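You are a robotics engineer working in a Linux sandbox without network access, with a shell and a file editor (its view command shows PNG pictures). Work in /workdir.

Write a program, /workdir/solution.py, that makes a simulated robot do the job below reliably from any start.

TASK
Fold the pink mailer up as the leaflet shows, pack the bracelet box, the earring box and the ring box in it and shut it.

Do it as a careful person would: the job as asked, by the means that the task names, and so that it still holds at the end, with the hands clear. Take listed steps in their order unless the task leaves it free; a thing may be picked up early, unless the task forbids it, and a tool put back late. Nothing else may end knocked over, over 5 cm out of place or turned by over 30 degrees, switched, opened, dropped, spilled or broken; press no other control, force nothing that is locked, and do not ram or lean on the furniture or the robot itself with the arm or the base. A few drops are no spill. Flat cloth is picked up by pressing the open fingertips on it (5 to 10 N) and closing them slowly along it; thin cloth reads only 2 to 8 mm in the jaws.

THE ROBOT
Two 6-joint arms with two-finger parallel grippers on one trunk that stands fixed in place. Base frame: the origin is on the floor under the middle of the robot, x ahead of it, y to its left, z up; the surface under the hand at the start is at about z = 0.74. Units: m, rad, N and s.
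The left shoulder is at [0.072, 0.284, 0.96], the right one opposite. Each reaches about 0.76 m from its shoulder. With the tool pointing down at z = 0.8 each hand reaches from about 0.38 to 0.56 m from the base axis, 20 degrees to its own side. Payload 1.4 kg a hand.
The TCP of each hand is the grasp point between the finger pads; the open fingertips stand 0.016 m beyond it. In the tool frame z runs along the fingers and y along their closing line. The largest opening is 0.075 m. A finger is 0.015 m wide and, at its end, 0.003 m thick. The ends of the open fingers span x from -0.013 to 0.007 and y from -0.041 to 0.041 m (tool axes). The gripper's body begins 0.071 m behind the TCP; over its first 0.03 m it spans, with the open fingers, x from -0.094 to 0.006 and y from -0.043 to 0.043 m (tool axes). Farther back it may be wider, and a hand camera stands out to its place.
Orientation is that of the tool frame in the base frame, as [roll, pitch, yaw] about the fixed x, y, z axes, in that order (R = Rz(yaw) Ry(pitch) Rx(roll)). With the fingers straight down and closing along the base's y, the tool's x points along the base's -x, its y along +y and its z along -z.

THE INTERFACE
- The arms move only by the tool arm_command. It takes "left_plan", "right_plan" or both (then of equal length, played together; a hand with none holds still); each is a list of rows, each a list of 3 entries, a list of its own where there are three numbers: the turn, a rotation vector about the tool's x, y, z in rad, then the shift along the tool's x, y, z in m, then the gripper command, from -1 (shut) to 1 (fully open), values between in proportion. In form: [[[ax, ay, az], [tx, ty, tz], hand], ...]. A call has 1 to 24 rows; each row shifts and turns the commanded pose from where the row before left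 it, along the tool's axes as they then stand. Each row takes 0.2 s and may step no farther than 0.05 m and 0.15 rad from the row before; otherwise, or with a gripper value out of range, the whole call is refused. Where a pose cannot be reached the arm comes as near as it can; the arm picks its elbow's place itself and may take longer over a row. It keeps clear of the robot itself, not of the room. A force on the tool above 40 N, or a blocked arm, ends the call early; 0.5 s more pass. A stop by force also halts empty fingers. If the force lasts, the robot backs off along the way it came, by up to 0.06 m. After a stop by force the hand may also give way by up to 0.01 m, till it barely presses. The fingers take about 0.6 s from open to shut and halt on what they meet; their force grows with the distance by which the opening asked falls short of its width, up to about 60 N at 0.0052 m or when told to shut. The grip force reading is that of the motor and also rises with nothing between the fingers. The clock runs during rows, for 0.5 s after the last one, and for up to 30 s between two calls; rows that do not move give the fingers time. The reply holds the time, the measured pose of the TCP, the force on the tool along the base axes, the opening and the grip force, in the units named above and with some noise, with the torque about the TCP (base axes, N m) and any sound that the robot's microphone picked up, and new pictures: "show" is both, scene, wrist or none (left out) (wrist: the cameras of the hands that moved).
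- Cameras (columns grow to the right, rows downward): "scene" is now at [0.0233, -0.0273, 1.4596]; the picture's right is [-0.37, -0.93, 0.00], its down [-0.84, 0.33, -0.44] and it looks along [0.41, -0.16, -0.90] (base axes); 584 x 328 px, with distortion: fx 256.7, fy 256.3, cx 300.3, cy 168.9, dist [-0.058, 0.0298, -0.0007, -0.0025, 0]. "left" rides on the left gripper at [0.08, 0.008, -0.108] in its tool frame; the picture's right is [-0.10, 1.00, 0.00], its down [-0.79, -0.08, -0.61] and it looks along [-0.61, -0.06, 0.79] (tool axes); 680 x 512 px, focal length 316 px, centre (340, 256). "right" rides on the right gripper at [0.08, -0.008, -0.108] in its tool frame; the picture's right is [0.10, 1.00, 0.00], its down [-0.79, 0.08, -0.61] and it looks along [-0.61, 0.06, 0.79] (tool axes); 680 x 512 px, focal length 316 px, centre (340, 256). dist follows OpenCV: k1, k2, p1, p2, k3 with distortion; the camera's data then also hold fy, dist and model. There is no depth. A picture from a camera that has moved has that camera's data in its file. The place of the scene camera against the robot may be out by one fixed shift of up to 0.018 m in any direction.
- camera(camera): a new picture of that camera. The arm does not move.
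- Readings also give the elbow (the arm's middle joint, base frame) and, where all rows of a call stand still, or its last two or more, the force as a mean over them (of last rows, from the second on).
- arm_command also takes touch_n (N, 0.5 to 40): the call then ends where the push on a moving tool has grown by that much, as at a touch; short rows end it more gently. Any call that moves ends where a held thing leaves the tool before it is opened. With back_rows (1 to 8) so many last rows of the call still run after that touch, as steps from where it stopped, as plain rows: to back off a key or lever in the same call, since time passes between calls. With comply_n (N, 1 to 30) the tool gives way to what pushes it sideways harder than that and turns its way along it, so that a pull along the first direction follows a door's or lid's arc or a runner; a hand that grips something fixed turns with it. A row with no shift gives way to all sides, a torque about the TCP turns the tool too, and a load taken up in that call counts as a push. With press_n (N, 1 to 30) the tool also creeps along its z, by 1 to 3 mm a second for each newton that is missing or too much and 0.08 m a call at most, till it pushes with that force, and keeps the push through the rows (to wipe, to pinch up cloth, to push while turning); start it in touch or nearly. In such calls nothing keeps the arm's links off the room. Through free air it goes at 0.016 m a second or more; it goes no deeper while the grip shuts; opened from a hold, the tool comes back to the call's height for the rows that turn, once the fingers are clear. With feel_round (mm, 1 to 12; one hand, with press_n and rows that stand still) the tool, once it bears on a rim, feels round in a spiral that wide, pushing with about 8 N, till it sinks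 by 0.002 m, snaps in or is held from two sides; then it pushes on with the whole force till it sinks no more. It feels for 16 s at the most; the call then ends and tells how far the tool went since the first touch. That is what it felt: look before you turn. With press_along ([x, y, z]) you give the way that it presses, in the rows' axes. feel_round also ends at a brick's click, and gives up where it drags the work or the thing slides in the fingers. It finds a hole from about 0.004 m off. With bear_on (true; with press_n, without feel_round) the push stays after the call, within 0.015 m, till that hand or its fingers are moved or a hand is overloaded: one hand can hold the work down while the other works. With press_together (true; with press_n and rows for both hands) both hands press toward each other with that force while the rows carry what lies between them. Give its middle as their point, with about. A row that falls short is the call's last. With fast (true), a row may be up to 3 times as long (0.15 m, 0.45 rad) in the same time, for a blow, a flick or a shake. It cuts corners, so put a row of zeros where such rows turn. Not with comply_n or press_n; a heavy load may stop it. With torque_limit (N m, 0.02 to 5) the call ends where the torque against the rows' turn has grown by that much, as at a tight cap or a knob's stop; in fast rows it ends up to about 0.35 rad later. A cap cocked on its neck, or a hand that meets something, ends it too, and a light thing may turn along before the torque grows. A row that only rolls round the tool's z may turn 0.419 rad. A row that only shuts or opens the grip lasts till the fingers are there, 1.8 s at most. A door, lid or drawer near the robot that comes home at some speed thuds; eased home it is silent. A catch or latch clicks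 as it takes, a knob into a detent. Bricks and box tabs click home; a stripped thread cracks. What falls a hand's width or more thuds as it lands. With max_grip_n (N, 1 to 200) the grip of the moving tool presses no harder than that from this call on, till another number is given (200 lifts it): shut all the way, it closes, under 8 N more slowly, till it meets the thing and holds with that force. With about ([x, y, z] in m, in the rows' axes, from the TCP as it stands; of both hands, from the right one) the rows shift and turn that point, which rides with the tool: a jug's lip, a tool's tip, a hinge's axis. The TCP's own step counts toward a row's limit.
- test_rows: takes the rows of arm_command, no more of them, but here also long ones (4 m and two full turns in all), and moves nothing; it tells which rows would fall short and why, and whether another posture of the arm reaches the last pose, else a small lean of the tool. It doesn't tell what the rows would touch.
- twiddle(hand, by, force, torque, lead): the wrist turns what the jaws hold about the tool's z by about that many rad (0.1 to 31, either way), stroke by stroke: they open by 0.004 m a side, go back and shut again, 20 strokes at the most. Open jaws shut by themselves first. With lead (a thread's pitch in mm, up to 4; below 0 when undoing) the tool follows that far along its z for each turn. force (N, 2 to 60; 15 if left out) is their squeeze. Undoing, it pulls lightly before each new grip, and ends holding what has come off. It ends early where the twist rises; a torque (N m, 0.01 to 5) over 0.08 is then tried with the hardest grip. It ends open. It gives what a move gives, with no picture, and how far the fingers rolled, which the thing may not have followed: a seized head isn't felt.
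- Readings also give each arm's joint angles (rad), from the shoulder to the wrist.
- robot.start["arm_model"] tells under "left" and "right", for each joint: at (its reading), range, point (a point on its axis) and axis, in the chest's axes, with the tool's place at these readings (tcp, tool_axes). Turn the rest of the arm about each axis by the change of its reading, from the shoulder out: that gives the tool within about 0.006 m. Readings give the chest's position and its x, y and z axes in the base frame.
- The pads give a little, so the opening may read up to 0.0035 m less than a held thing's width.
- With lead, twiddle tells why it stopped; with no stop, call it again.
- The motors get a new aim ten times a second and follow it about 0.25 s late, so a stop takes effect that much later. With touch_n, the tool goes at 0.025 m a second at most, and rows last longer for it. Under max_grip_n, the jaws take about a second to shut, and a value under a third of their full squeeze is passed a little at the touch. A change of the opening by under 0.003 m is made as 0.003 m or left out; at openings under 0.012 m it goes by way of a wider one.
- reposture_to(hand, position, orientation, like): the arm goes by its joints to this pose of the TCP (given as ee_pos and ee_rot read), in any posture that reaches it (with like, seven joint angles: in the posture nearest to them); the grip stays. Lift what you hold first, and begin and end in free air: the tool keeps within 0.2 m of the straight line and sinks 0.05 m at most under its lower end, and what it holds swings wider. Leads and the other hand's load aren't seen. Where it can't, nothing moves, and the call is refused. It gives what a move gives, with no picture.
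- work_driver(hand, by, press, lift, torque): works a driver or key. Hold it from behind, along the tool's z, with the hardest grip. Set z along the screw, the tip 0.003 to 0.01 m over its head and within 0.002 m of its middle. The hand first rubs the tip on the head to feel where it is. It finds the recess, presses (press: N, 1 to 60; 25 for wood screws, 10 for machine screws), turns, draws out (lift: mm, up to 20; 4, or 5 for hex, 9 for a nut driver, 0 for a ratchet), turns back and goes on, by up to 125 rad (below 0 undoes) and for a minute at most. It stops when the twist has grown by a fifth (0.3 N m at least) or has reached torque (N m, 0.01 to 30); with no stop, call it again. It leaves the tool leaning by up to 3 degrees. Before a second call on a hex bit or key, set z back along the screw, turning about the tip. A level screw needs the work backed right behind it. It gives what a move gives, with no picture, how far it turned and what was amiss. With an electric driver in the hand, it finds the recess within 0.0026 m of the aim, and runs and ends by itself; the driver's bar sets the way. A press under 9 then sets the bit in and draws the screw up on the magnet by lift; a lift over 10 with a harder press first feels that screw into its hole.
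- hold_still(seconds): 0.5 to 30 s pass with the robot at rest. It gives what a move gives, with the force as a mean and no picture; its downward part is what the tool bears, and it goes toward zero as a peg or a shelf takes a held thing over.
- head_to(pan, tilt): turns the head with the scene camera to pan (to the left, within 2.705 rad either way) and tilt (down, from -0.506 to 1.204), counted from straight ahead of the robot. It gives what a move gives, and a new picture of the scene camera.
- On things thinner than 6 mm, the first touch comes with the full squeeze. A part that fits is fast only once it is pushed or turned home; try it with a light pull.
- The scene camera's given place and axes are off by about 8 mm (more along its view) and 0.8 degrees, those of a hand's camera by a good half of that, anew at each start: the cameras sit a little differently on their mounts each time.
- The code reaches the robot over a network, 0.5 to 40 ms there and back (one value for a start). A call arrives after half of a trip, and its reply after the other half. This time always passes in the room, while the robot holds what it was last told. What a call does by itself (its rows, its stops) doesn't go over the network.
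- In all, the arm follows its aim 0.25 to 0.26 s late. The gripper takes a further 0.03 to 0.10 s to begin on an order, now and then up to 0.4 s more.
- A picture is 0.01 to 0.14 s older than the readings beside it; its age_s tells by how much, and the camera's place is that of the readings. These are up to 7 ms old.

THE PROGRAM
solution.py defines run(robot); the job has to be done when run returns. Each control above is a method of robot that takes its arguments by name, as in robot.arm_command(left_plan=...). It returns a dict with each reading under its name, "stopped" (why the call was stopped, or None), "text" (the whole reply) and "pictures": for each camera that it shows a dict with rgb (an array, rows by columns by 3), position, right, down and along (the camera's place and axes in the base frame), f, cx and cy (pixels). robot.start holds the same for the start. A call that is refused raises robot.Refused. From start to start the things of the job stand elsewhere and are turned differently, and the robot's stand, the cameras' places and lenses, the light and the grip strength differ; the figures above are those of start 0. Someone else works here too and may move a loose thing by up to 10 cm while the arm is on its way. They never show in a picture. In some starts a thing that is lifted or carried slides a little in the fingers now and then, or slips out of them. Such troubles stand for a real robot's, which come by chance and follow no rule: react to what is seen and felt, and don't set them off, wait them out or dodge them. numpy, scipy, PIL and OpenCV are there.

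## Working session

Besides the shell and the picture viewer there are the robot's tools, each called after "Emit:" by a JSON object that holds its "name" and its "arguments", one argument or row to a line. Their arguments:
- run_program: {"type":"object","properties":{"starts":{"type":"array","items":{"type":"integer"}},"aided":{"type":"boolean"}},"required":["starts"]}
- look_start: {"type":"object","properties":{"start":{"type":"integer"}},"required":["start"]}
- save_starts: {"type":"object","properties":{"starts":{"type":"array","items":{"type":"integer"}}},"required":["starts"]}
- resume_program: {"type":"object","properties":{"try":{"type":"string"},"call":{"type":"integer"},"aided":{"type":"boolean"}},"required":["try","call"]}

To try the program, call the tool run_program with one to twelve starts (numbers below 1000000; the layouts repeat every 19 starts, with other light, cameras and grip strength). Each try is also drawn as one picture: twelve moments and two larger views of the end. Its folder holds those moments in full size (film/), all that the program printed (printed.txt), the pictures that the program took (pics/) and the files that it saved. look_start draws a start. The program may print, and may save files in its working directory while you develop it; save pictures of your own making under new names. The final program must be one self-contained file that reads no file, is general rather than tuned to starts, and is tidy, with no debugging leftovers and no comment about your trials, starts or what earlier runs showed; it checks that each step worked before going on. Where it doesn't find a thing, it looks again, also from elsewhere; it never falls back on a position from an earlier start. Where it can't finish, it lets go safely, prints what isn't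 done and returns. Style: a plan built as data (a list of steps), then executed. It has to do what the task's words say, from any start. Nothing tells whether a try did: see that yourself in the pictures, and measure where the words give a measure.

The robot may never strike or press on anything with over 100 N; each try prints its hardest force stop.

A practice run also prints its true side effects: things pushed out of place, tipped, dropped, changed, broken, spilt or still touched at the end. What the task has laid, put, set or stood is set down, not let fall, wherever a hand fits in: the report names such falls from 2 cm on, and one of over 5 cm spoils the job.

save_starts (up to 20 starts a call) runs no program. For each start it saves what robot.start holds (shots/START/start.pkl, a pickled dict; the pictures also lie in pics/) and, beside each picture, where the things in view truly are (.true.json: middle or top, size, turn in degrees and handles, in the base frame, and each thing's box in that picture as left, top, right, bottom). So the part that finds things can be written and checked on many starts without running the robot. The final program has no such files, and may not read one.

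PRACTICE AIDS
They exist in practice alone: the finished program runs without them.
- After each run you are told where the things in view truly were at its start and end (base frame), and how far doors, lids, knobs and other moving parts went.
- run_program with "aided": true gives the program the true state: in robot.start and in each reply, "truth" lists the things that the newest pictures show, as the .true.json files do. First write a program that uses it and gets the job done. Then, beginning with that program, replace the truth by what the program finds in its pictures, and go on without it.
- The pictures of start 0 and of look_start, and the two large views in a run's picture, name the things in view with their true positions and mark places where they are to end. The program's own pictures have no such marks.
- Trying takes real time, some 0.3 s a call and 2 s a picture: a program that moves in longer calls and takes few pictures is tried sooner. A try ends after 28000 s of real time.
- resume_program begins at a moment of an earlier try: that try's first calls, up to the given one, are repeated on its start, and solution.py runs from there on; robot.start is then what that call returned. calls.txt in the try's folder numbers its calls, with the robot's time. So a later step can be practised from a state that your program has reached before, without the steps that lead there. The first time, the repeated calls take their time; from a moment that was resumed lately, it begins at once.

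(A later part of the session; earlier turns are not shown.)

View /tmp/scenes0.png

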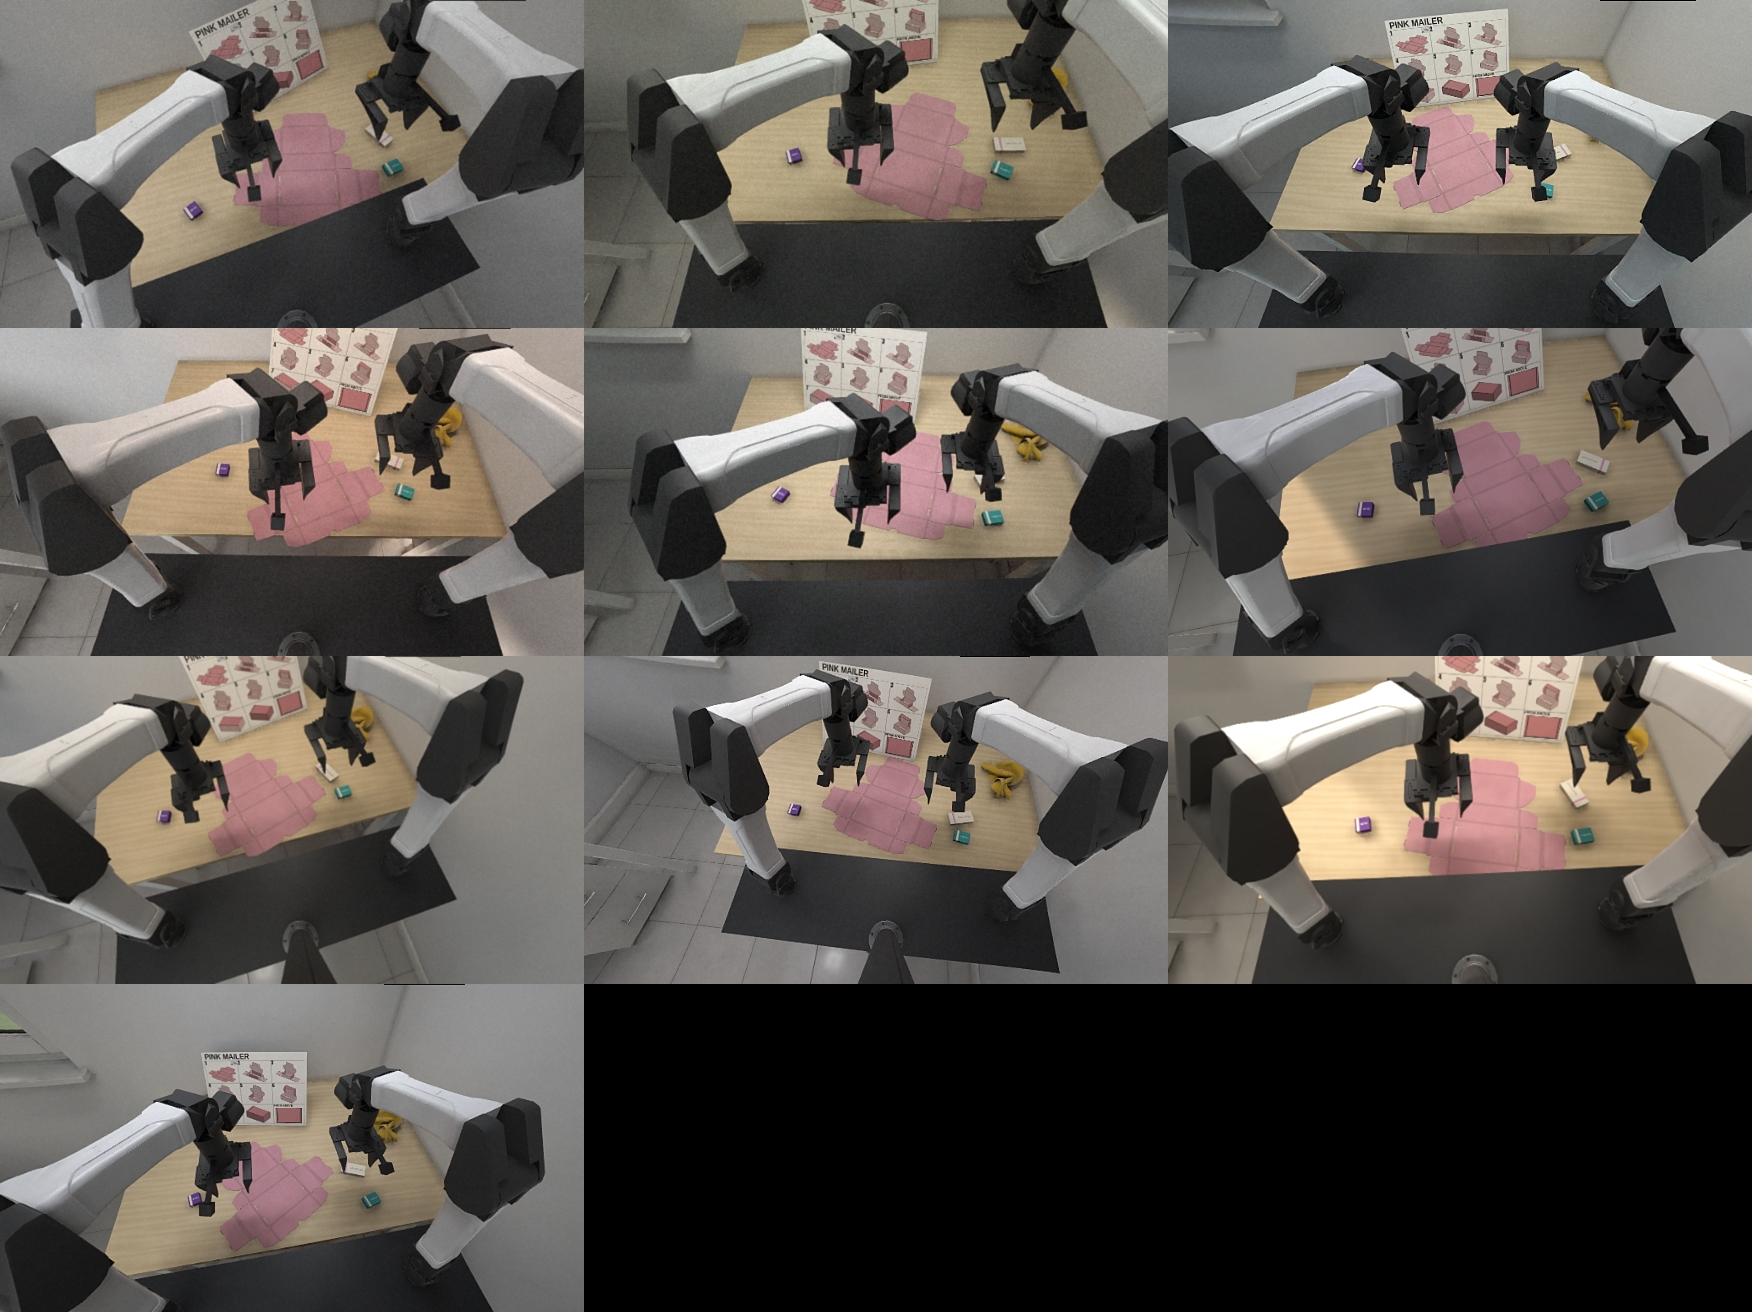

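View /tmp/scenes1.png

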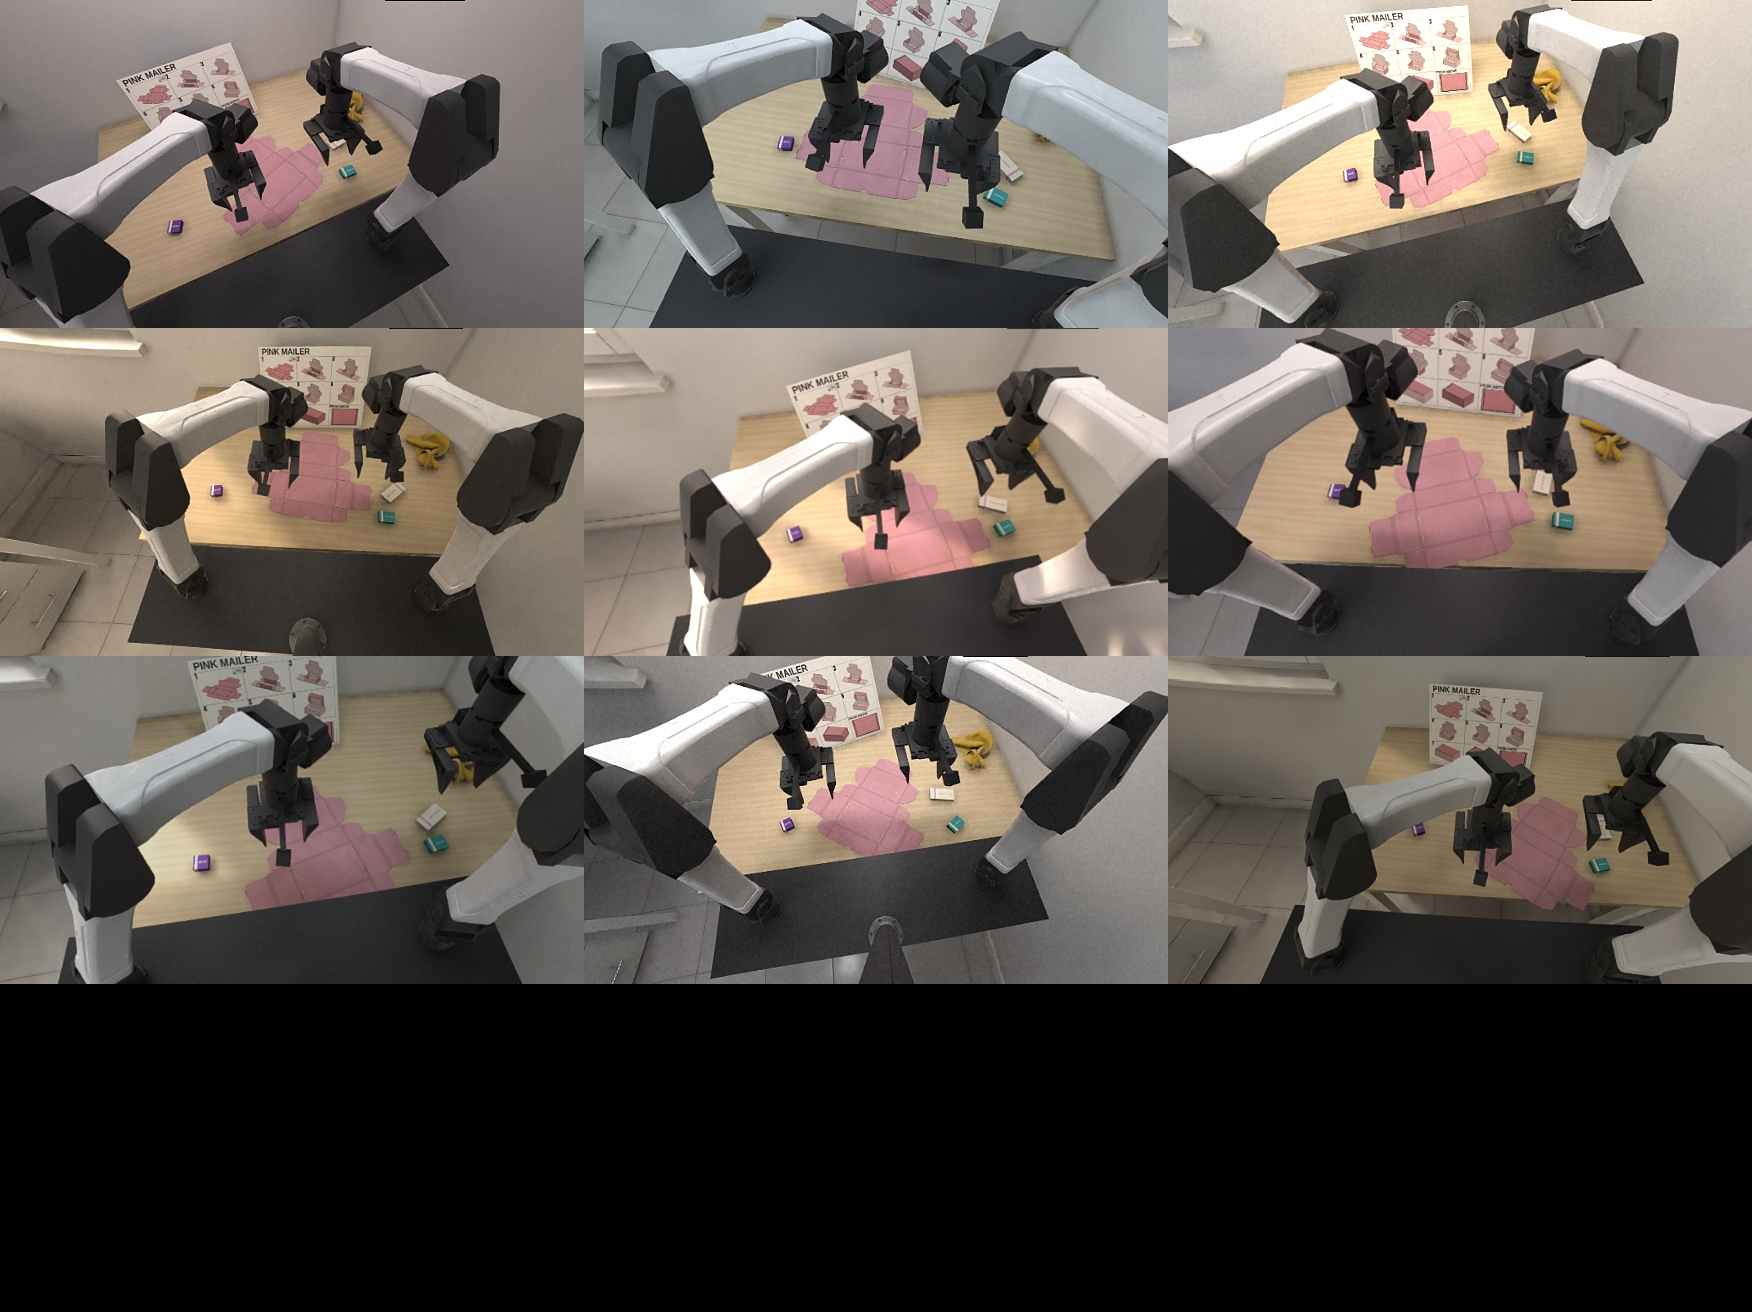

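```bash
cd /workdir; python3 -c "import mujoco; print(mujoco.__version__)"; python3 - <<'E'
import json
for s in [2,11,12]:
    d={}
    for c in ['scene','left','right']:
        for t in json.load(open(f'/workdir/shots/{s}/pics/000_{c}.true.json'))['things']:
            d[t['name']]=t
    print(s)
    for n,t in d.items():
        print('   ',{k:v for k,v in t.items() if k!='box'})
E
mkdir -p dev; cat > solution.py <<'E'
import numpy as np
from scipy.spatial.transform import Rotation as Rot

def rpy(r): return Rot.from_euler('xyz', r).as_matrix()
DOWN = rpy([np.pi,0,np.pi])
class A:
    def __init__(s, robot, side):
        s.r=robot; s.side=side
        s.p=np.array(robot.start[side+'_ee_pos']); s.R=rpy(robot.start[side+'_ee_rot']); s.g=1
    def go(s,p,R,g=None,show=None,**kw):
        p=np.array(p,float)
        if g is not None: s.g=g
        rv=Rot.from_matrix(s.R.T@R).as_rotvec()
        n=int(max(1,np.ceil(np.linalg.norm(p-s.p)/0.03),np.ceil(np.linalg.norm(rv)/0.12)))
        rows=[];Rc=s.R.copy()
        for i in range(n):
            rows.append([list(rv/n),list(Rc.T@(p-s.p)/n),s.g]); Rc=Rc@Rot.from_rotvec(rv/n).as_matrix()
        if show: kw['show']=show
        o=s.r.arm_command(**{s.side+'_plan':rows},**kw)
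        s.p=p;s.R=R
        print('goal',p,Rot.from_matrix(R).as_euler('xyz').round(3));print(o['text'])
        return o
def Ry(a): return Rot.from_rotvec([0,np.radians(a),0]).as_matrix()
def Rz(a): return Rot.from_rotvec([0,0,np.radians(a)]).as_matrix()
def run(robot):
    L=A(robot,'left');R=A(robot,'right')
    print(robot.start.get('truth'))
    R.go([0.25,-0.40,1.0],DOWN)
    L.go([0.25,0.40,1.0],DOWN)
    o=robot.head_to(pan=0,tilt=0.9);print(o['text'])
    print(o.get('truth'))
    L.go([0.45,0.05,0.98],Ry(-50)@DOWN,show='wrist')
    L.go([0.58,0.05,0.95],Ry(-55)@DOWN,show='wrist')
    L.go([0.64,0.08,0.95],Ry(-55)@DOWN,show='both')
    L.go([0.64,-0.03,0.95],Ry(-55)@DOWN,show='wrist')
    L.go([0.45,0.0,0.92],Ry(20)@DOWN,show='wrist')
    L.go([0.55,0.0,0.92],Ry(20)@DOWN,show='wrist')
E
```

```text
3.10.0
2
    {'name': 'pink mailer', 'centre': [0.464, 0.028, 0.741], 'size': [0.186, 0.113, 0.003], 'yaw': -63.0, 'tilt': 0, 'foot_top_z': [0.74, 0.743]}
    {'name': 'bracelet box', 'centre': [0.521, -0.294, 0.749], 'size': [0.09, 0.045, 0.018], 'yaw': 113.0, 'tilt': 0, 'foot_top_z': [0.74, 0.758]}
    {'name': 'pink mailer inside', 'top': [0.467, 0.03, 0.743], 'size': [0.142, 0.086], 'yaw': -63.0}
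    {'name': 'earring box', 'centre': [0.384, -0.232, 0.749], 'size': [0.055, 0.04, 0.018], 'yaw': -103.0, 'tilt': 0, 'foot_top_z': [0.74, 0.758]}
    {'name': 'ring box', 'centre': [0.468, 0.364, 0.75], 'size': [0.04, 0.04, 0.02], 'yaw': -105.0, 'tilt': 0, 'foot_top_z': [0.74, 0.76]}
    {'name': 'pink mailer left front ear', 'centre': [0.335, 0.091, 0.741], 'handles': [[0.33, 0.11, 0.741]], 'moves': 'turns', 'axis': [0.89, 0.46, 0.0], 'pivot': [0.345, 0.068, 0.741], 'now': -0.0, 'shut_open': [90.0, 0.0]}
    {'name': 'pink mailer right front ear', 'centre': [0.44, -0.113, 0.741], 'handles': [[0.452, -0.129, 0.741]], 'moves': 'turns', 'axis': [-0.89, -0.46, 0.0], 'pivot': [0.427, -0.092, 0.741], 'now': -0.0, 'shut_open': [90.0, 0.0]}
    {'name': 'pink mailer left inner wall', 'centre': [0.376, 0.198, 0.741], 'handles': [[0.366, 0.218, 0.741]], 'moves': 'turns', 'axis': [0.89, 0.46, 0.0], 'pivot': [0.39, 0.172, 0.741], 'now': 0.0, 'shut_open': [90.0, 0.0]}
    {'name': 'pink mailer front wall', 'centre': [0.386, -0.011, 0.741], 'moves': 'turns', 'axis': [-0.46, 0.89, 0.0], 'pivot': [0.413, 0.002, 0.741], 'now': 0.0, 'shut_open': [90.0, 0.0]}
    {'name': 'pink mailer left wall top', 'centre': [0.392, 0.169, 0.741], 'moves': 'turns', 'axis': [0.89, 0.46, 0.0], 'pivot': [0.393, 0.165, 0.741], 'now': 0.0, 'shut_open': [90.0, 0.0]}
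    {'name': 'pink mailer left outer wall', 'centre': [0.407, 0.139, 0.741], 'moves': 'turns', 'axis': [0.89, 0.46, 0.0], 'pivot': [0.421, 0.111, 0.741], 'now': -0.0, 'shut_open': [90.0, 0.0]}
    {'name': 'pink mailer left back ear', 'centre': [0.487, 0.169, 0.741], 'handles': [[0.475, 0.185, 0.741]], 'moves': 'turns', 'axis': [0.89, 0.46, 0.0], 'pivot': [0.501, 0.148, 0.741], 'now': 0.0, 'shut_open': [90.0, 0.0]}
    {'name': 'pink mailer right outer wall', 'centre': [0.52, -0.082, 0.741], 'moves': 'turns', 'axis': [-0.89, -0.46, 0.0], 'pivot': [0.506, -0.055, 0.741], 'now': -0.0, 'shut_open': [90.0, 0.0]}
    {'name': 'pink mailer right wall top', 'centre': [0.536, -0.112, 0.741], 'moves': 'turns', 'axis': [-0.89, -0.46, 0.0], 'pivot': [0.534, -0.109, 0.741], 'now': 0.0, 'shut_open': [90.0, 0.0]}
    {'name': 'pink mailer right inner wall', 'centre': [0.551, -0.142, 0.741], 'handles': [[0.561, -0.162, 0.741]], 'moves': 'turns', 'axis': [-0.89, -0.46, 0.0], 'pivot': [0.537, -0.115, 0.741], 'now': 0.0, 'shut_open': [90.0, 0.0]}
    {'name': 'pink mailer back wall', 'centre': [0.541, 0.068, 0.741], 'moves': 'turns', 'axis': [0.46, -0.89, 0.0], 'pivot': [0.514, 0.054, 0.741], 'now': -0.0, 'shut_open': [90.0, 0.0]}
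11
    {'name': 'pink mailer', 'centre': [0.45, 0.103, 0.741], 'size': [0.186, 0.113, 0.003], 'yaw': -93.0, 'tilt': 0, 'foot_top_z': [0.74, 0.743]}
    {'name': 'bracelet box', 'centre': [0.471, -0.278, 0.749], 'size': [0.09, 0.045, 0.018], 'yaw': 41.0, 'tilt': 0, 'foot_top_z': [0.74, 0.758]}
    {'name': 'pink mailer inside', 'top': [0.454, 0.103, 0.743], 'size': [0.142, 0.086], 'yaw': -93.0}
    {'name': 'earring box', 'centre': [0.374, -0.245, 0.749], 'size': [0.055, 0.04, 0.018], 'yaw': -113.0, 'tilt': 0, 'foot_top_z': [0.74, 0.758]}
    {'name': 'ring box', 'centre': [0.45, 0.364, 0.75], 'size': [0.04, 0.04, 0.02], 'yaw': -84.0, 'tilt': 0, 'foot_top_z': [0.74, 0.76]}
    {'name': 'pink mailer front wall', 'centre': [0.364, 0.107, 0.741], 'moves': 'turns', 'axis': [0.05, 1.0, 0.0], 'pivot': [0.394, 0.106, 0.741], 'now': 0.0, 'shut_open': [90.0, 0.0]}
    {'name': 'pink mailer left front ear', 'centre': [0.37, 0.222, 0.741], 'handles': [[0.375, 0.241, 0.741]], 'moves': 'turns', 'axis': [1.0, -0.05, 0.0], 'pivot': [0.367, 0.197, 0.741], 'now': -0.0, 'shut_open': [90.0, 0.0]}
    {'name': 'pink mailer right front ear', 'centre': [0.359, -0.008, 0.741], 'handles': [[0.362, -0.027, 0.741]], 'moves': 'turns', 'axis': [-1.0, 0.05, 0.0], 'pivot': [0.358, 0.018, 0.741], 'now': -0.0, 'shut_open': [90.0, 0.0]}
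    {'name': 'pink mailer left outer wall', 'centre': [0.456, 0.227, 0.741], 'moves': 'turns', 'axis': [1.0, -0.05, 0.0], 'pivot': [0.455, 0.196, 0.741], 'now': -0.0, 'shut_open': [90.0, 0.0]}
    {'name': 'pink mailer right outer wall', 'centre': [0.444, -0.021, 0.741], 'moves': 'turns', 'axis': [-1.0, 0.05, 0.0], 'pivot': [0.446, 0.01, 0.741], 'now': -0.0, 'shut_open': [90.0, 0.0]}
    {'name': 'pink mailer left wall top', 'centre': [0.458, 0.261, 0.741], 'moves': 'turns', 'axis': [1.0, -0.05, 0.0], 'pivot': [0.458, 0.257, 0.741], 'now': 0.0, 'shut_open': [90.0, 0.0]}
    {'name': 'pink mailer right wall top', 'centre': [0.443, -0.055, 0.741], 'moves': 'turns', 'axis': [-1.0, 0.05, 0.0], 'pivot': [0.443, -0.051, 0.741], 'now': 0.0, 'shut_open': [90.0, 0.0]}
    {'name': 'pink mailer left inner wall', 'centre': [0.46, 0.294, 0.741], 'handles': [[0.461, 0.316, 0.741]], 'moves': 'turns', 'axis': [1.0, -0.05, 0.0], 'pivot': [0.458, 0.264, 0.741], 'now': 0.0, 'shut_open': [90.0, 0.0]}
    {'name': 'pink mailer back wall', 'centre': [0.537, 0.099, 0.741], 'moves': 'turns', 'axis': [-0.05, -1.0, 0.0], 'pivot': [0.507, 0.1, 0.741], 'now': -0.0, 'shut_open': [90.0, 0.0]}
    {'name': 'pink mailer right inner wall', 'centre': [0.441, -0.088, 0.741], 'handles': [[0.44, -0.11, 0.741]], 'moves': 'turns', 'axis': [-1.0, 0.05, 0.0], 'pivot': [0.442, -0.058, 0.741], 'now': 0.0, 'shut_open': [90.0, 0.0]}
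    {'name': 'pink mailer left back ear', 'centre': [0.542, 0.214, 0.741], 'handles': [[0.539, 0.233, 0.741]], 'moves': 'turns', 'axis': [1.0, -0.05, 0.0], 'pivot': [0.542, 0.188, 0.741], 'now': 0.0, 'shut_open': [90.0, 0.0]}
12
    {'name': 'pink mailer', 'centre': [0.42, -0.023, 0.741], 'size': [0.186, 0.113, 0.003], 'yaw': -75.0, 'tilt': 0, 'foot_top_z': [0.74, 0.743]}
    {'name': 'bracelet box', 'centre': [0.478, -0.339, 0.749], 'size': [0.09, 0.045, 0.018], 'yaw': -152.0, 'tilt': 0, 'foot_top_z': [0.74, 0.758]}
    {'name': 'pink mailer inside', 'top': [0.424, -0.022, 0.743], 'size': [0.142, 0.086], 'yaw': -75.0}
    {'name': 'earring box', 'centre': [0.365, -0.321, 0.749], 'size': [0.055, 0.04, 0.018], 'yaw': -114.0, 'tilt': 0, 'foot_top_z': [0.74, 0.758]}
    {'name': 'ring box', 'centre': [0.447, 0.278, 0.75], 'size': [0.04, 0.04, 0.02], 'yaw': -86.0, 'tilt': 0, 'foot_top_z': [0.74, 0.76]}
    {'name': 'pink mailer left front ear', 'centre': [0.308, 0.065, 0.741], 'handles': [[0.306, 0.085, 0.741]], 'moves': 'turns', 'axis': [0.97, 0.26, 0.0], 'pivot': [0.312, 0.041, 0.741], 'now': -0.0, 'shut_open': [90.0, 0.0]}
    {'name': 'pink mailer right front ear', 'centre': [0.368, -0.157, 0.741], 'handles': [[0.376, -0.174, 0.741]], 'moves': 'turns', 'axis': [-0.97, -0.26, 0.0], 'pivot': [0.359, -0.133, 0.741], 'now': -0.0, 'shut_open': [90.0, 0.0]}
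    {'name': 'pink mailer right inner wall', 'centre': [0.47, -0.208, 0.741], 'handles': [[0.476, -0.229, 0.741]], 'moves': 'turns', 'axis': [-0.97, -0.26, 0.0], 'pivot': [0.462, -0.179, 0.741], 'now': 0.0, 'shut_open': [90.0, 0.0]}
    {'name': 'pink mailer front wall', 'centre': [0.337, -0.046, 0.741], 'moves': 'turns', 'axis': [-0.26, 0.97, 0.0], 'pivot': [0.366, -0.038, 0.741], 'now': 0.0, 'shut_open': [90.0, 0.0]}
    {'name': 'pink mailer left outer wall', 'centre': [0.388, 0.096, 0.741], 'moves': 'turns', 'axis': [0.97, 0.26, 0.0], 'pivot': [0.396, 0.067, 0.741], 'now': -0.0, 'shut_open': [90.0, 0.0]}
    {'name': 'pink mailer right wall top', 'centre': [0.462, -0.176, 0.741], 'moves': 'turns', 'axis': [-0.97, -0.26, 0.0], 'pivot': [0.461, -0.172, 0.741], 'now': 0.0, 'shut_open': [90.0, 0.0]}
    {'name': 'pink mailer left wall top', 'centre': [0.379, 0.129, 0.741], 'moves': 'turns', 'axis': [0.97, 0.26, 0.0], 'pivot': [0.38, 0.126, 0.741], 'now': 0.0, 'shut_open': [90.0, 0.0]}
    {'name': 'pink mailer right outer wall', 'centre': [0.453, -0.143, 0.741], 'moves': 'turns', 'axis': [-0.97, -0.26, 0.0], 'pivot': [0.445, -0.113, 0.741], 'now': -0.0, 'shut_open': [90.0, 0.0]}
    {'name': 'pink mailer left inner wall', 'centre': [0.37, 0.161, 0.741], 'handles': [[0.365, 0.183, 0.741]], 'moves': 'turns', 'axis': [0.97, 0.26, 0.0], 'pivot': [0.378, 0.132, 0.741], 'now': 0.0, 'shut_open': [90.0, 0.0]}
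    {'name': 'pink mailer left back ear', 'centre': [0.473, 0.11, 0.741], 'handles': [[0.464, 0.128, 0.741]], 'moves': 'turns', 'axis': [0.97, 0.26, 0.0], 'pivot': [0.482, 0.086, 0.741], 'now': 0.0, 'shut_open': [90.0, 0.0]}
    {'name': 'pink mailer right back ear', 'centre': [0.533, -0.112, 0.741], 'handles': [[0.534, -0.132, 0.741]], 'moves': 'turns', 'axis': [-0.97, -0.26, 0.0], 'pivot': [0.528, -0.087, 0.741], 'now': 0.0, 'shut_open': [90.0, 0.0]}
```

Emit:
{"name": "run_program", "arguments": {
  "starts": [13],
  "aided": true
}}

```text
start 13: the program ran to its end; ended at 15 s after 9 calls; force stops 0; side effects: none; picture: runs/002_start13/film.png
truly, at the start (base frame, m): pink mailer middle [0.421, 0.005, 0.741], turned -97.0 degrees; bracelet box middle [0.419, -0.299, 0.749], turned 132.0 degrees; pink mailer inside top [0.425, 0.005, 0.743], turned -97.0 degrees; earring box middle [0.318, -0.262, 0.749], turned -94.0 degrees; ring box middle [0.395, 0.36, 0.75], turned -80.0 degrees; pink mailer left front ear middle [0.35, 0.129, 0.741], turned to -0.0 degrees (shut 90.0, open 0.0); pink mailer right wall top middle [0.403, -0.152, 0.741], turned to 0.0 degrees (shut 90.0, open 0.0); pink mailer right inner wall middle [0.399, -0.185, 0.741], turned to 0.0 degrees (shut 90.0, open 0.0); pink mailer right outer wall middle [0.407, -0.118, 0.741], turned to -0.0 degrees (shut 90.0, open 0.0); pink mailer right front ear middle [0.323, -0.099, 0.741], turned to -0.0 degrees (shut 90.0, open 0.0); pink mailer front wall middle [0.335, 0.015, 0.741], turned to 0.0 degrees (shut 90.0, open 0.0); pink mailer left outer wall middle [0.436, 0.128, 0.741], turned to -0.0 degrees (shut 90.0, open 0.0); pink mailer left wall top middle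 [0.44, 0.162, 0.741], turned to 0.0 degrees (shut 90.0, open 0.0); pink mailer right back ear middle [0.493, -0.119, 0.741], turned to 0.0 degrees (shut 90.0, open 0.0); pink mailer left inner wall middle [0.444, 0.195, 0.741], turned to 0.0 degrees (shut 90.0, open 0.0); pink mailer left back ear middle [0.52, 0.109, 0.741], turned to 0.0 degrees (shut 90.0, open 0.0)
truly, at the end (base frame, m): pink mailer middle [0.421, 0.005, 0.741], turned -97.0 degrees; bracelet box middle [0.419, -0.299, 0.749], turned 132.0 degrees; pink mailer inside top [0.425, 0.005, 0.743], turned -97.0 degrees; earring box middle [0.318, -0.262, 0.749], turned -94.0 degrees; ring box middle [0.395, 0.36, 0.75], turned -80.0 degrees; pink mailer lid middle [0.593, -0.015, 0.741], turned to -0.0 degrees (shut 90.0, open 0.0); pink mailer tuck flap middle [0.674, -0.025, 0.741], turned to -0.0 degrees (shut 90.0, open 0.0); pink mailer left lid wing middle [0.606, 0.089, 0.741], turned to 0.0 degrees (shut 90.0, open 0.0); pink mailer back wall middle [0.508, -0.005, 0.741], turned to -0.0 degrees (shut 90.0, open 0.0); pink mailer right lid wing middle [0.581, -0.119, 0.741], turned to 0.0 degrees (shut 90.0, open 0.0); mailer leaflet middle [0.828, 0.011, 0.873], turned -88.0 degrees; pink mailer left back ear middle [0.52, 0.109, 0.741], turned to 0.0 degrees (shut 90.0, open 0.0); pink mailer right back ear middle [0.493, -0.119, 0.741], turned to 0.0 degrees (shut 90.0, open 0.0); pink mailer left outer wall middle [0.436, 0.128, 0.741], turned to -0.0 degrees (shut 90.0, open 0.0); pink mailer left wall top middle [0.44, 0.162, 0.741], turned to 0.0 degrees (shut 90.0, open 0.0); pink mailer right outer wall middle [0.407, -0.118, 0.741], turned to -0.0 degrees (shut 90.0, open 0.0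)
truly, parts that move: pink mailer left front ear turns from 90 (shut) to 0 (open) degrees: -0 at the start, -0 to -0 on the way, -0 at the end; pink mailer right wall top turns from 90 (shut) to 0 (open) degrees: 0 at the start, 0 to 0 on the way, 0 at the end; pink mailer right inner wall turns from 90 (shut) to 0 (open) degrees: 0 at the start, 0 to 0 on the way, 0 at the end; pink mailer right outer wall turns from 90 (shut) to 0 (open) degrees: -0 at the start, -0 to -0 on the way, -0 at the end; pink mailer right front ear turns from 90 (shut) to 0 (open) degrees: -0 at the start, -0 to -0 on the way, -0 at the end; pink mailer front wall turns from 90 (shut) to 0 (open) degrees: 0 at the start, 0 to 0 on the way, 0 at the end; pink mailer left outer wall turns from 90 (shut) to 0 (open) degrees: -0 at the start, -0 to -0 on the way, -0 at the end; pink mailer left wall top turns from 90 (shut) to 0 (open) degrees: 0 at the start, 0 to 0 on the way, 0 at the end
ed as far as the arm can: row 4 (row 4: the arm is stretched; short by 0.016 m and 0.0 rad)
right_ee_pos: [0.2495, -0.3997, 1.0003]
right_ee_rot: [-3.14, 0.0, 3.136]
right_wrist_force: [0.6, 0.6, -1.0]
right_torque: [-0.04, 0.02, -0.06]
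right_width: 0.075
right_grip_force: 0.1
right_joint angles: [-0.403, -0.068, 0.0, 1.812, 1.398, 1.573, -0.398]
right_elbow: [0.0621, -0.3011, 1.223]
left joints allow a turn about the tool's z of: [0.0, -0.175]
chest position: [0.0002, 0.0001, 0.96]
chest axes: [[1.0, 0.0, 0.0], [0.0, 1.0, 0.0], [0.0, 0.0, 1.0]]
head pan, tilt: [0.002, 0.901]
goal [0.45 0.   0.92] [ 3.142 -0.349  3.142]
time_s: 14.3
left_ee_pos: [0.6358, -0.0125, 0.9498]
left_ee_rot: [-3.142, 0.941, 3.137]
left_wrist_force: [-4.8, 3.2, -0.8]
left_torque: [0.02, -0.11, -0.01]
left_width: 0.075
left_grip_force: 0.0
left_joint angles: [0.588, 1.192, 0.0, 0.319, 0.777, 2.032, 0.37]
left_elbow: [0.2812, 0.1531, 1.058]
left hand out of reach, approached as far as the arm can: row 1 (row 1: the arm is stretched; short by 0.012 m and 0.087 rad)
right_ee_pos: [0.2495, -0.3997, 1.0003]
right_ee_rot: [-3.14, 0.0, 3.138]
right_wrist_force: [1.2, 0.3, -1.0]
right_torque: [-0.05, 0.0, -0.03]
right_width: 0.075
right_grip_force: 0.0
right_joint angles: [-0.403, -0.068, 0.0, 1.812, 1.398, 1.573, -0.398]
right_elbow: [0.0621, -0.3011, 1.223]
left joints allow a turn about the tool's z of: [0.0, -0.175]
chest position: [0.0002, 0.0001, 0.96]
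chest axes: [[1.0, 0.0, 0.0], [0.0, 1.0, 0.0], [0.0, 0.0, 1.0]]
head pan, tilt: [0.002, 0.901]
goal [0.55 0.   0.92] [ 3.142 -0.349  3.142]
time_s: 15.1
left_ee_pos: [0.633, -0.0104, 0.9416]
left_ee_rot: [3.118, 0.916, 3.115]
left_wrist_force: [-14.9, 8.7, -5.1]
left_torque: [0.03, -0.03, -0.01]
left_width: 0.075
left_grip_force: 0.0
left_joint angles: [0.588, 1.196, 0.0, 0.332, 0.791, 2.032, 0.37]
left_elbow: [0.2809, 0.153, 1.057]
left hand out of reach, approached as far as the arm can: row 1 (row 1: the arm is stretched; short by 0.024 m and 0.0 rad)
right_ee_pos: [0.2495, -0.3997, 1.0003]
right_ee_rot: [-3.14, 0.0, 3.138]
right_wrist_force: [0.3, 0.5, 0.1]
right_torque: [-0.06, -0.04, -0.04]
right_width: 0.075
right_grip_force: 0.1
right_joint angles: [-0.403, -0.068, 0.0, 1.812, 1.398, 1.573, -0.398]
right_elbow: [0.0621, -0.3011, 1.223]
left joints allow a turn about the tool's z of: [0.0, -0.175]
chest position: [0.0002, 0.0001, 0.96]
chest axes: [[1.0, 0.0, 0.0], [0.0, 1.0, 0.0], [0.0, 0.0, 1.0]]
head pan, tilt: [0.002, 0.901]
```

```bash
cd /workdir; ls -R runs/002_start13; cat runs/002_start13/calls.txt; grep -v '^right\|chest' runs/002_start13/printed.txt | cut -c1-600 | head -120
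```

```text
runs/002_start13:
calls.txt
film
film.png
pics
printed.txt
solution.py

runs/002_start13/film:
00_0s.png
01_0s.png
02_5s.png
03_5s.png
04_5s.png
05_6s.png
06_6s.png
07_12s.png
08_12s.png
09_12s.png
10_15s.png
11_15s.png

runs/002_start13/pics:
000_left.json
000_left.png
000_right.json
000_right.png
000_scene.json
000_scene.png
004_scene.json
004_scene.png
005_left.json
005_left.png
006_left.json
006_left.png
007_left.json
007_left.png
007_scene.json
007_scene.png
008_left.json
008_left.png
009_left.json
009_left.png
010_left.json
010_left.png
1 2.4 s arm_command
2 5.1 s arm_command
3 6.2 s head_to
4 9.6 s arm_command
5 11.1 s arm_command
6 12.2 s arm_command
7 13.6 s arm_command
8 14.3 s arm_command
9 15.1 s arm_command
[{'name': 'pink mailer', 'centre': [0.421, 0.005, 0.741], 'size': [0.186, 0.113, 0.003], 'yaw': -97.0, 'tilt': 0, 'foot_top_z': [0.74, 0.743]}, {'name': 'bracelet box', 'centre': [0.419, -0.299, 0.749], 'size': [0.09, 0.045, 0.018], 'yaw': 132.0, 'tilt': 0, 'foot_top_z': [0.74, 0.758]}, {'name': 'pink mailer inside', 'top': [0.425, 0.005, 0.743], 'size': [0.142, 0.086], 'yaw': -97.0}, {'name': 'earring box', 'centre': [0.318, -0.262, 0.749], 'size': [0.055, 0.04, 0.018], 'yaw': -94.0, 'tilt': 0, 'foot_top_z': [0.74, 0.758]}, {'name': 'ring box', 'centre': [0.395, 0.36, 0.75], 'size': [0.04, 0.
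goal [ 0.25 -0.4   1.  ] [3.142 0.    3.142]
time_s: 2.4
left_ee_pos: [0.3192, 0.0991, 0.9539]
left_ee_rot: [-3.131, 0.003, 3.138]
left_wrist_force: [0.5, 0.0, 0.5]
left_torque: [-0.04, 0.03, 0.0]
left_width: 0.075
left_grip_force: 0.0
left_joint angles: [0.583, 0.347, 0.0, 1.518, 1.267, 1.564, 0.579]
left_elbow: [0.1519, 0.239, 1.208]
head pan, tilt: [0.056, 1.114]
goal [0.25 0.4  1.  ] [3.142 0.    3.142]
time_s: 5.1
left_ee_pos: [0.2495, 0.4001, 0.9999]
left_ee_rot: [3.131, 0.003, -3.138]
left_wrist_force: [-4.9, -1.1, -3.5]
left_torque: [0.05, -0.06, 0.05]
left_width: 0.075
left_grip_force: 0.1
left_joint angles: [-0.4, -0.073, 0.0, 1.815, 1.393, 1.578, -0.396]
left_elbow: [0.0612, 0.3, 1.2231]
left joints allow a turn about the tool's z of: [1.745, -2.618]
head pan, tilt: [0.056, 1.114]
time_s: 6.2
left_ee_pos: [0.2495, 0.4, 1.0008]
left_ee_rot: [3.131, 0.003, -3.136]
left_wrist_force: [-2.9, -1.8, -2.2]
left_torque: [0.09, -0.01, 0.01]
left_width: 0.075
left_grip_force: 0.1
left_joint angles: [-0.4, -0.072, 0.0, 1.812, 1.395, 1.58, -0.396]
left_elbow: [0.0612, 0.3, 1.2231]
head pan, tilt: [0.002, 0.901]
[{'name': 'pink mailer', 'centre': [0.421, 0.005, 0.741], 'size': [0.186, 0.113, 0.003], 'yaw': -97.0, 'tilt': 0, 'foot_top_z': [0.74, 0.743]}, {'name': 'bracelet box', 'centre': [0.419, -0.299, 0.749], 'size': [0.09, 0.045, 0.018], 'yaw': 132.0, 'tilt': 0, 'foot_top_z': [0.74, 0.758]}, {'name': 'pink mailer inside', 'top': [0.425, 0.005, 0.743], 'size': [0.142, 0.086], 'yaw': -97.0}, {'name': 'earring box', 'centre': [0.318, -0.262, 0.749], 'size': [0.055, 0.04, 0.018], 'yaw': -94.0, 'tilt': 0, 'foot_top_z': [0.74, 0.758]}, {'name': 'ring box', 'centre': [0.395, 0.36, 0.75], 'size': [0.04, 0.
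goal [0.45 0.05 0.98] [3.142 0.873 3.142]
time_s: 9.6
left_ee_pos: [0.4492, 0.0504, 0.9788]
left_ee_rot: [-3.14, 0.866, 3.138]
left_wrist_force: [-3.2, 4.7, -1.2]
left_torque: [0.04, 0.13, -0.05]
left_width: 0.075
left_grip_force: 0.1
left_joint angles: [0.707, 0.248, 0.0, 1.726, 0.438, 2.084, 0.503]
left_elbow: [0.1239, 0.2449, 1.216]
left joints allow a turn about the tool's z of: [2.618, -1.571]
head pan, tilt: [0.002, 0.901]
goal [0.58 0.05 0.95] [3.142 0.96  3.142]
time_s: 11.1
left_ee_pos: [0.5798, 0.0504, 0.9502]
left_ee_rot: [3.138, 0.96, -3.138]
left_wrist_force: [-8.5, 5.1, -1.7]
left_torque: [-0.01, -0.02, 0.05]
left_width: 0.075
left_grip_force: 0.1
left_joint angles: [0.55, 0.625, 0.0, 1.368, 0.269, 2.019, 0.342]
left_elbow: [0.209, 0.2089, 1.1741]
left joints allow a turn about the tool's z of: [2.443, -1.745]
head pan, tilt: [0.002, 0.901]
goal [0.64 0.08 0.95] [3.142 0.96  3.142]
time_s: 12.2
left_ee_pos: [0.6409, 0.0796, 0.952]
left_ee_rot: [-3.138, 0.97, -3.131]
left_wrist_force: [-11.0, 5.2, -1.8]
left_torque: [-0.07, -0.12, 0.04]
left_width: 0.075
left_grip_force: 0.2
left_joint angles: [0.44, 0.791, 0.0, 1.094, 0.335, 1.934, 0.267]
left_elbow: [0.248, 0.2121, 1.1459]
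left joints allow a turn about the tool's z of: [2.269, -1.745]
head pan, tilt: [0.002, 0.901]
goal [ 0.64 -0.03  0.95] [3.142 0.96  3.142]
time_s: 13.6
left_ee_pos: [0.6428, -0.0161, 0.9556]
left_ee_rot: [-3.121, 0.979, -3.129]
left_wrist_force: [-5.7, 3.1, 0.6]
left_torque: [-0.07, -0.03, -0.07]
left_width: 0.075
left_grip_force: 0.1
left_joint angles: [0.59, 1.192, 0.0, 0.325, 0.73, 2.04, 0.361]
left_elbow: [0.28, 0.1517, 1.058]
left hand out of reach, approached as far as the arm can: row 4 (row 4: the arm is stretched; short by 0.016 m and 0.0 rad)
left joints allow a turn about the tool's z of: [0.0, -0.175]
head pan, tilt: [0.002, 0.901]
goal [0.45 0.   0.92] [ 3.142 -0.349  3.142]
time_s: 14.3
left_ee_pos: [0.6358, -0.0125, 0.9498]
left_ee_rot: [-3.142, 0.941, 3.137]
left_wrist_force: [-4.8, 3.2, -0.8]
left_torque: [0.02, -0.11, -0.01]
left_width: 0.075
left_grip_force: 0.0
left_joint angles: [0.588, 1.192, 0.0, 0.319, 0.777, 2.032, 0.37]
left_elbow: [0.2812, 0.1531, 1.058]
left hand out of reach, approached as far as the arm can: row 1 (row 1: the arm is stretched; short by 0.012 m and 0.087 rad)
left joints allow a turn about the tool's z of: [0.0, -0.175]
head pan, tilt: [0.002, 0.901]
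goal [0.55 0.   0.92] [ 3.142 -0.349  3.142]
time_s: 15.1
left_ee_pos: [0.633, -0.0104, 0.9416]
left_ee_rot: [3.118, 0.916, 3.115]
left_wrist_force: [-14.9, 8.7, -5.1]
left_torque: [0.03, -0.03, -0.01]
left_width: 0.075
left_grip_force: 0.0
left_joint angles: [0.588, 1.196, 0.0, 0.332, 0.791, 2.032, 0.37]
left_elbow: [0.2809, 0.153, 1.057]
left hand out of reach, approached as far as the arm can: row 1 (row 1: the arm is stretched; short by 0.024 m and 0.0 rad)
left joints allow a turn about the tool's z of: [0.0, -0.175]
head pan, tilt: [0.002, 0.901]
```

View /workdir/runs/002_start13/film.png

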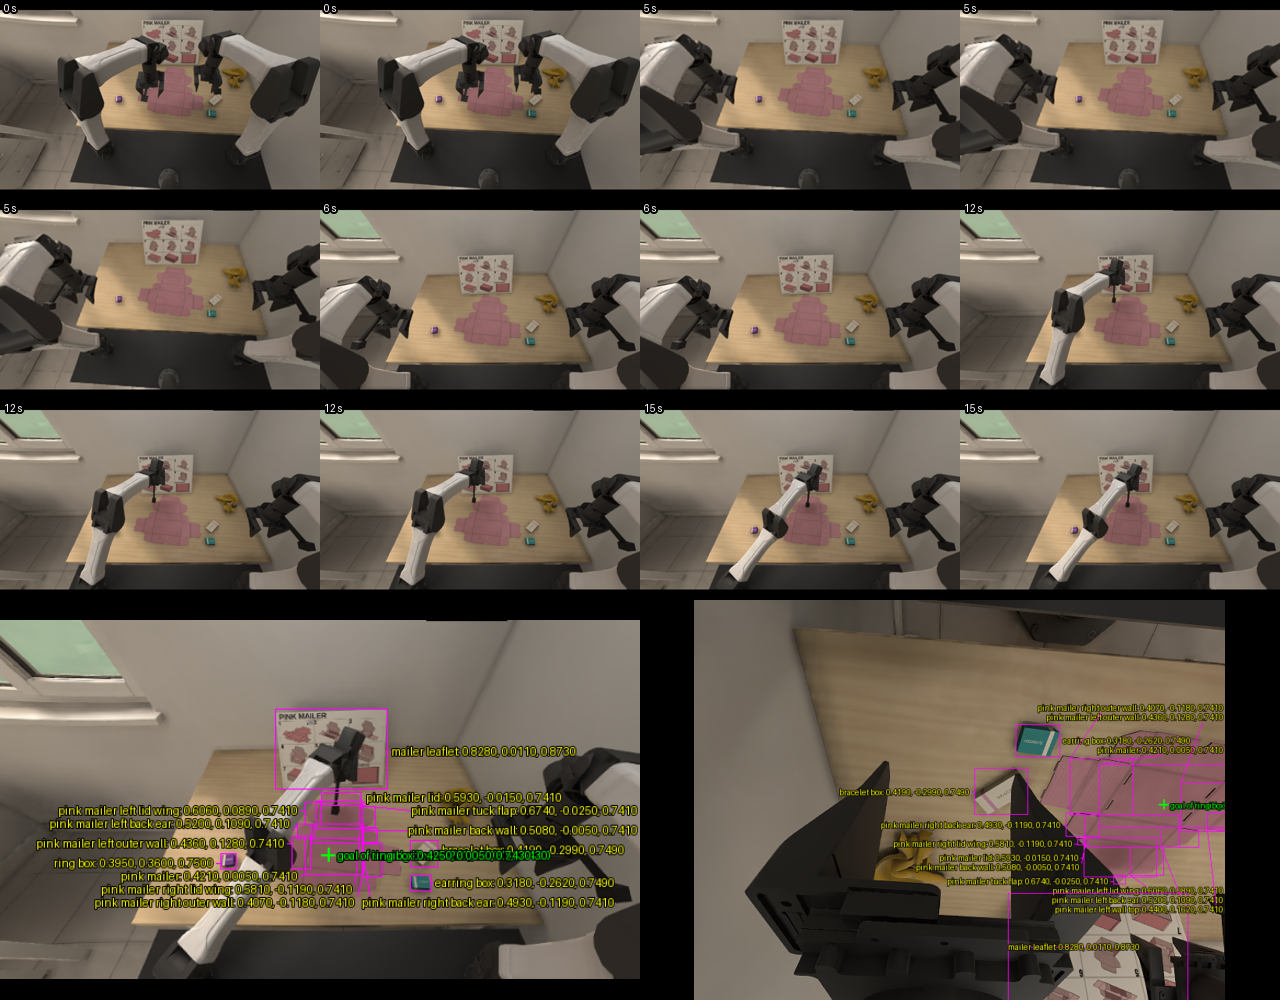

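```bash
cd /workdir/runs/002_start13/pics; python3 - <<'E'
from PIL import Image
im=Image.new('RGB',(680*2,512*2))
for i,n in enumerate(['005','006','007','008']):
    im.paste(Image.open(n+'_left.png').rotate(180),((i%2)*680,(i//2)*512))
im.save('/tmp/a.png')
E
```

```text
(no output)
```

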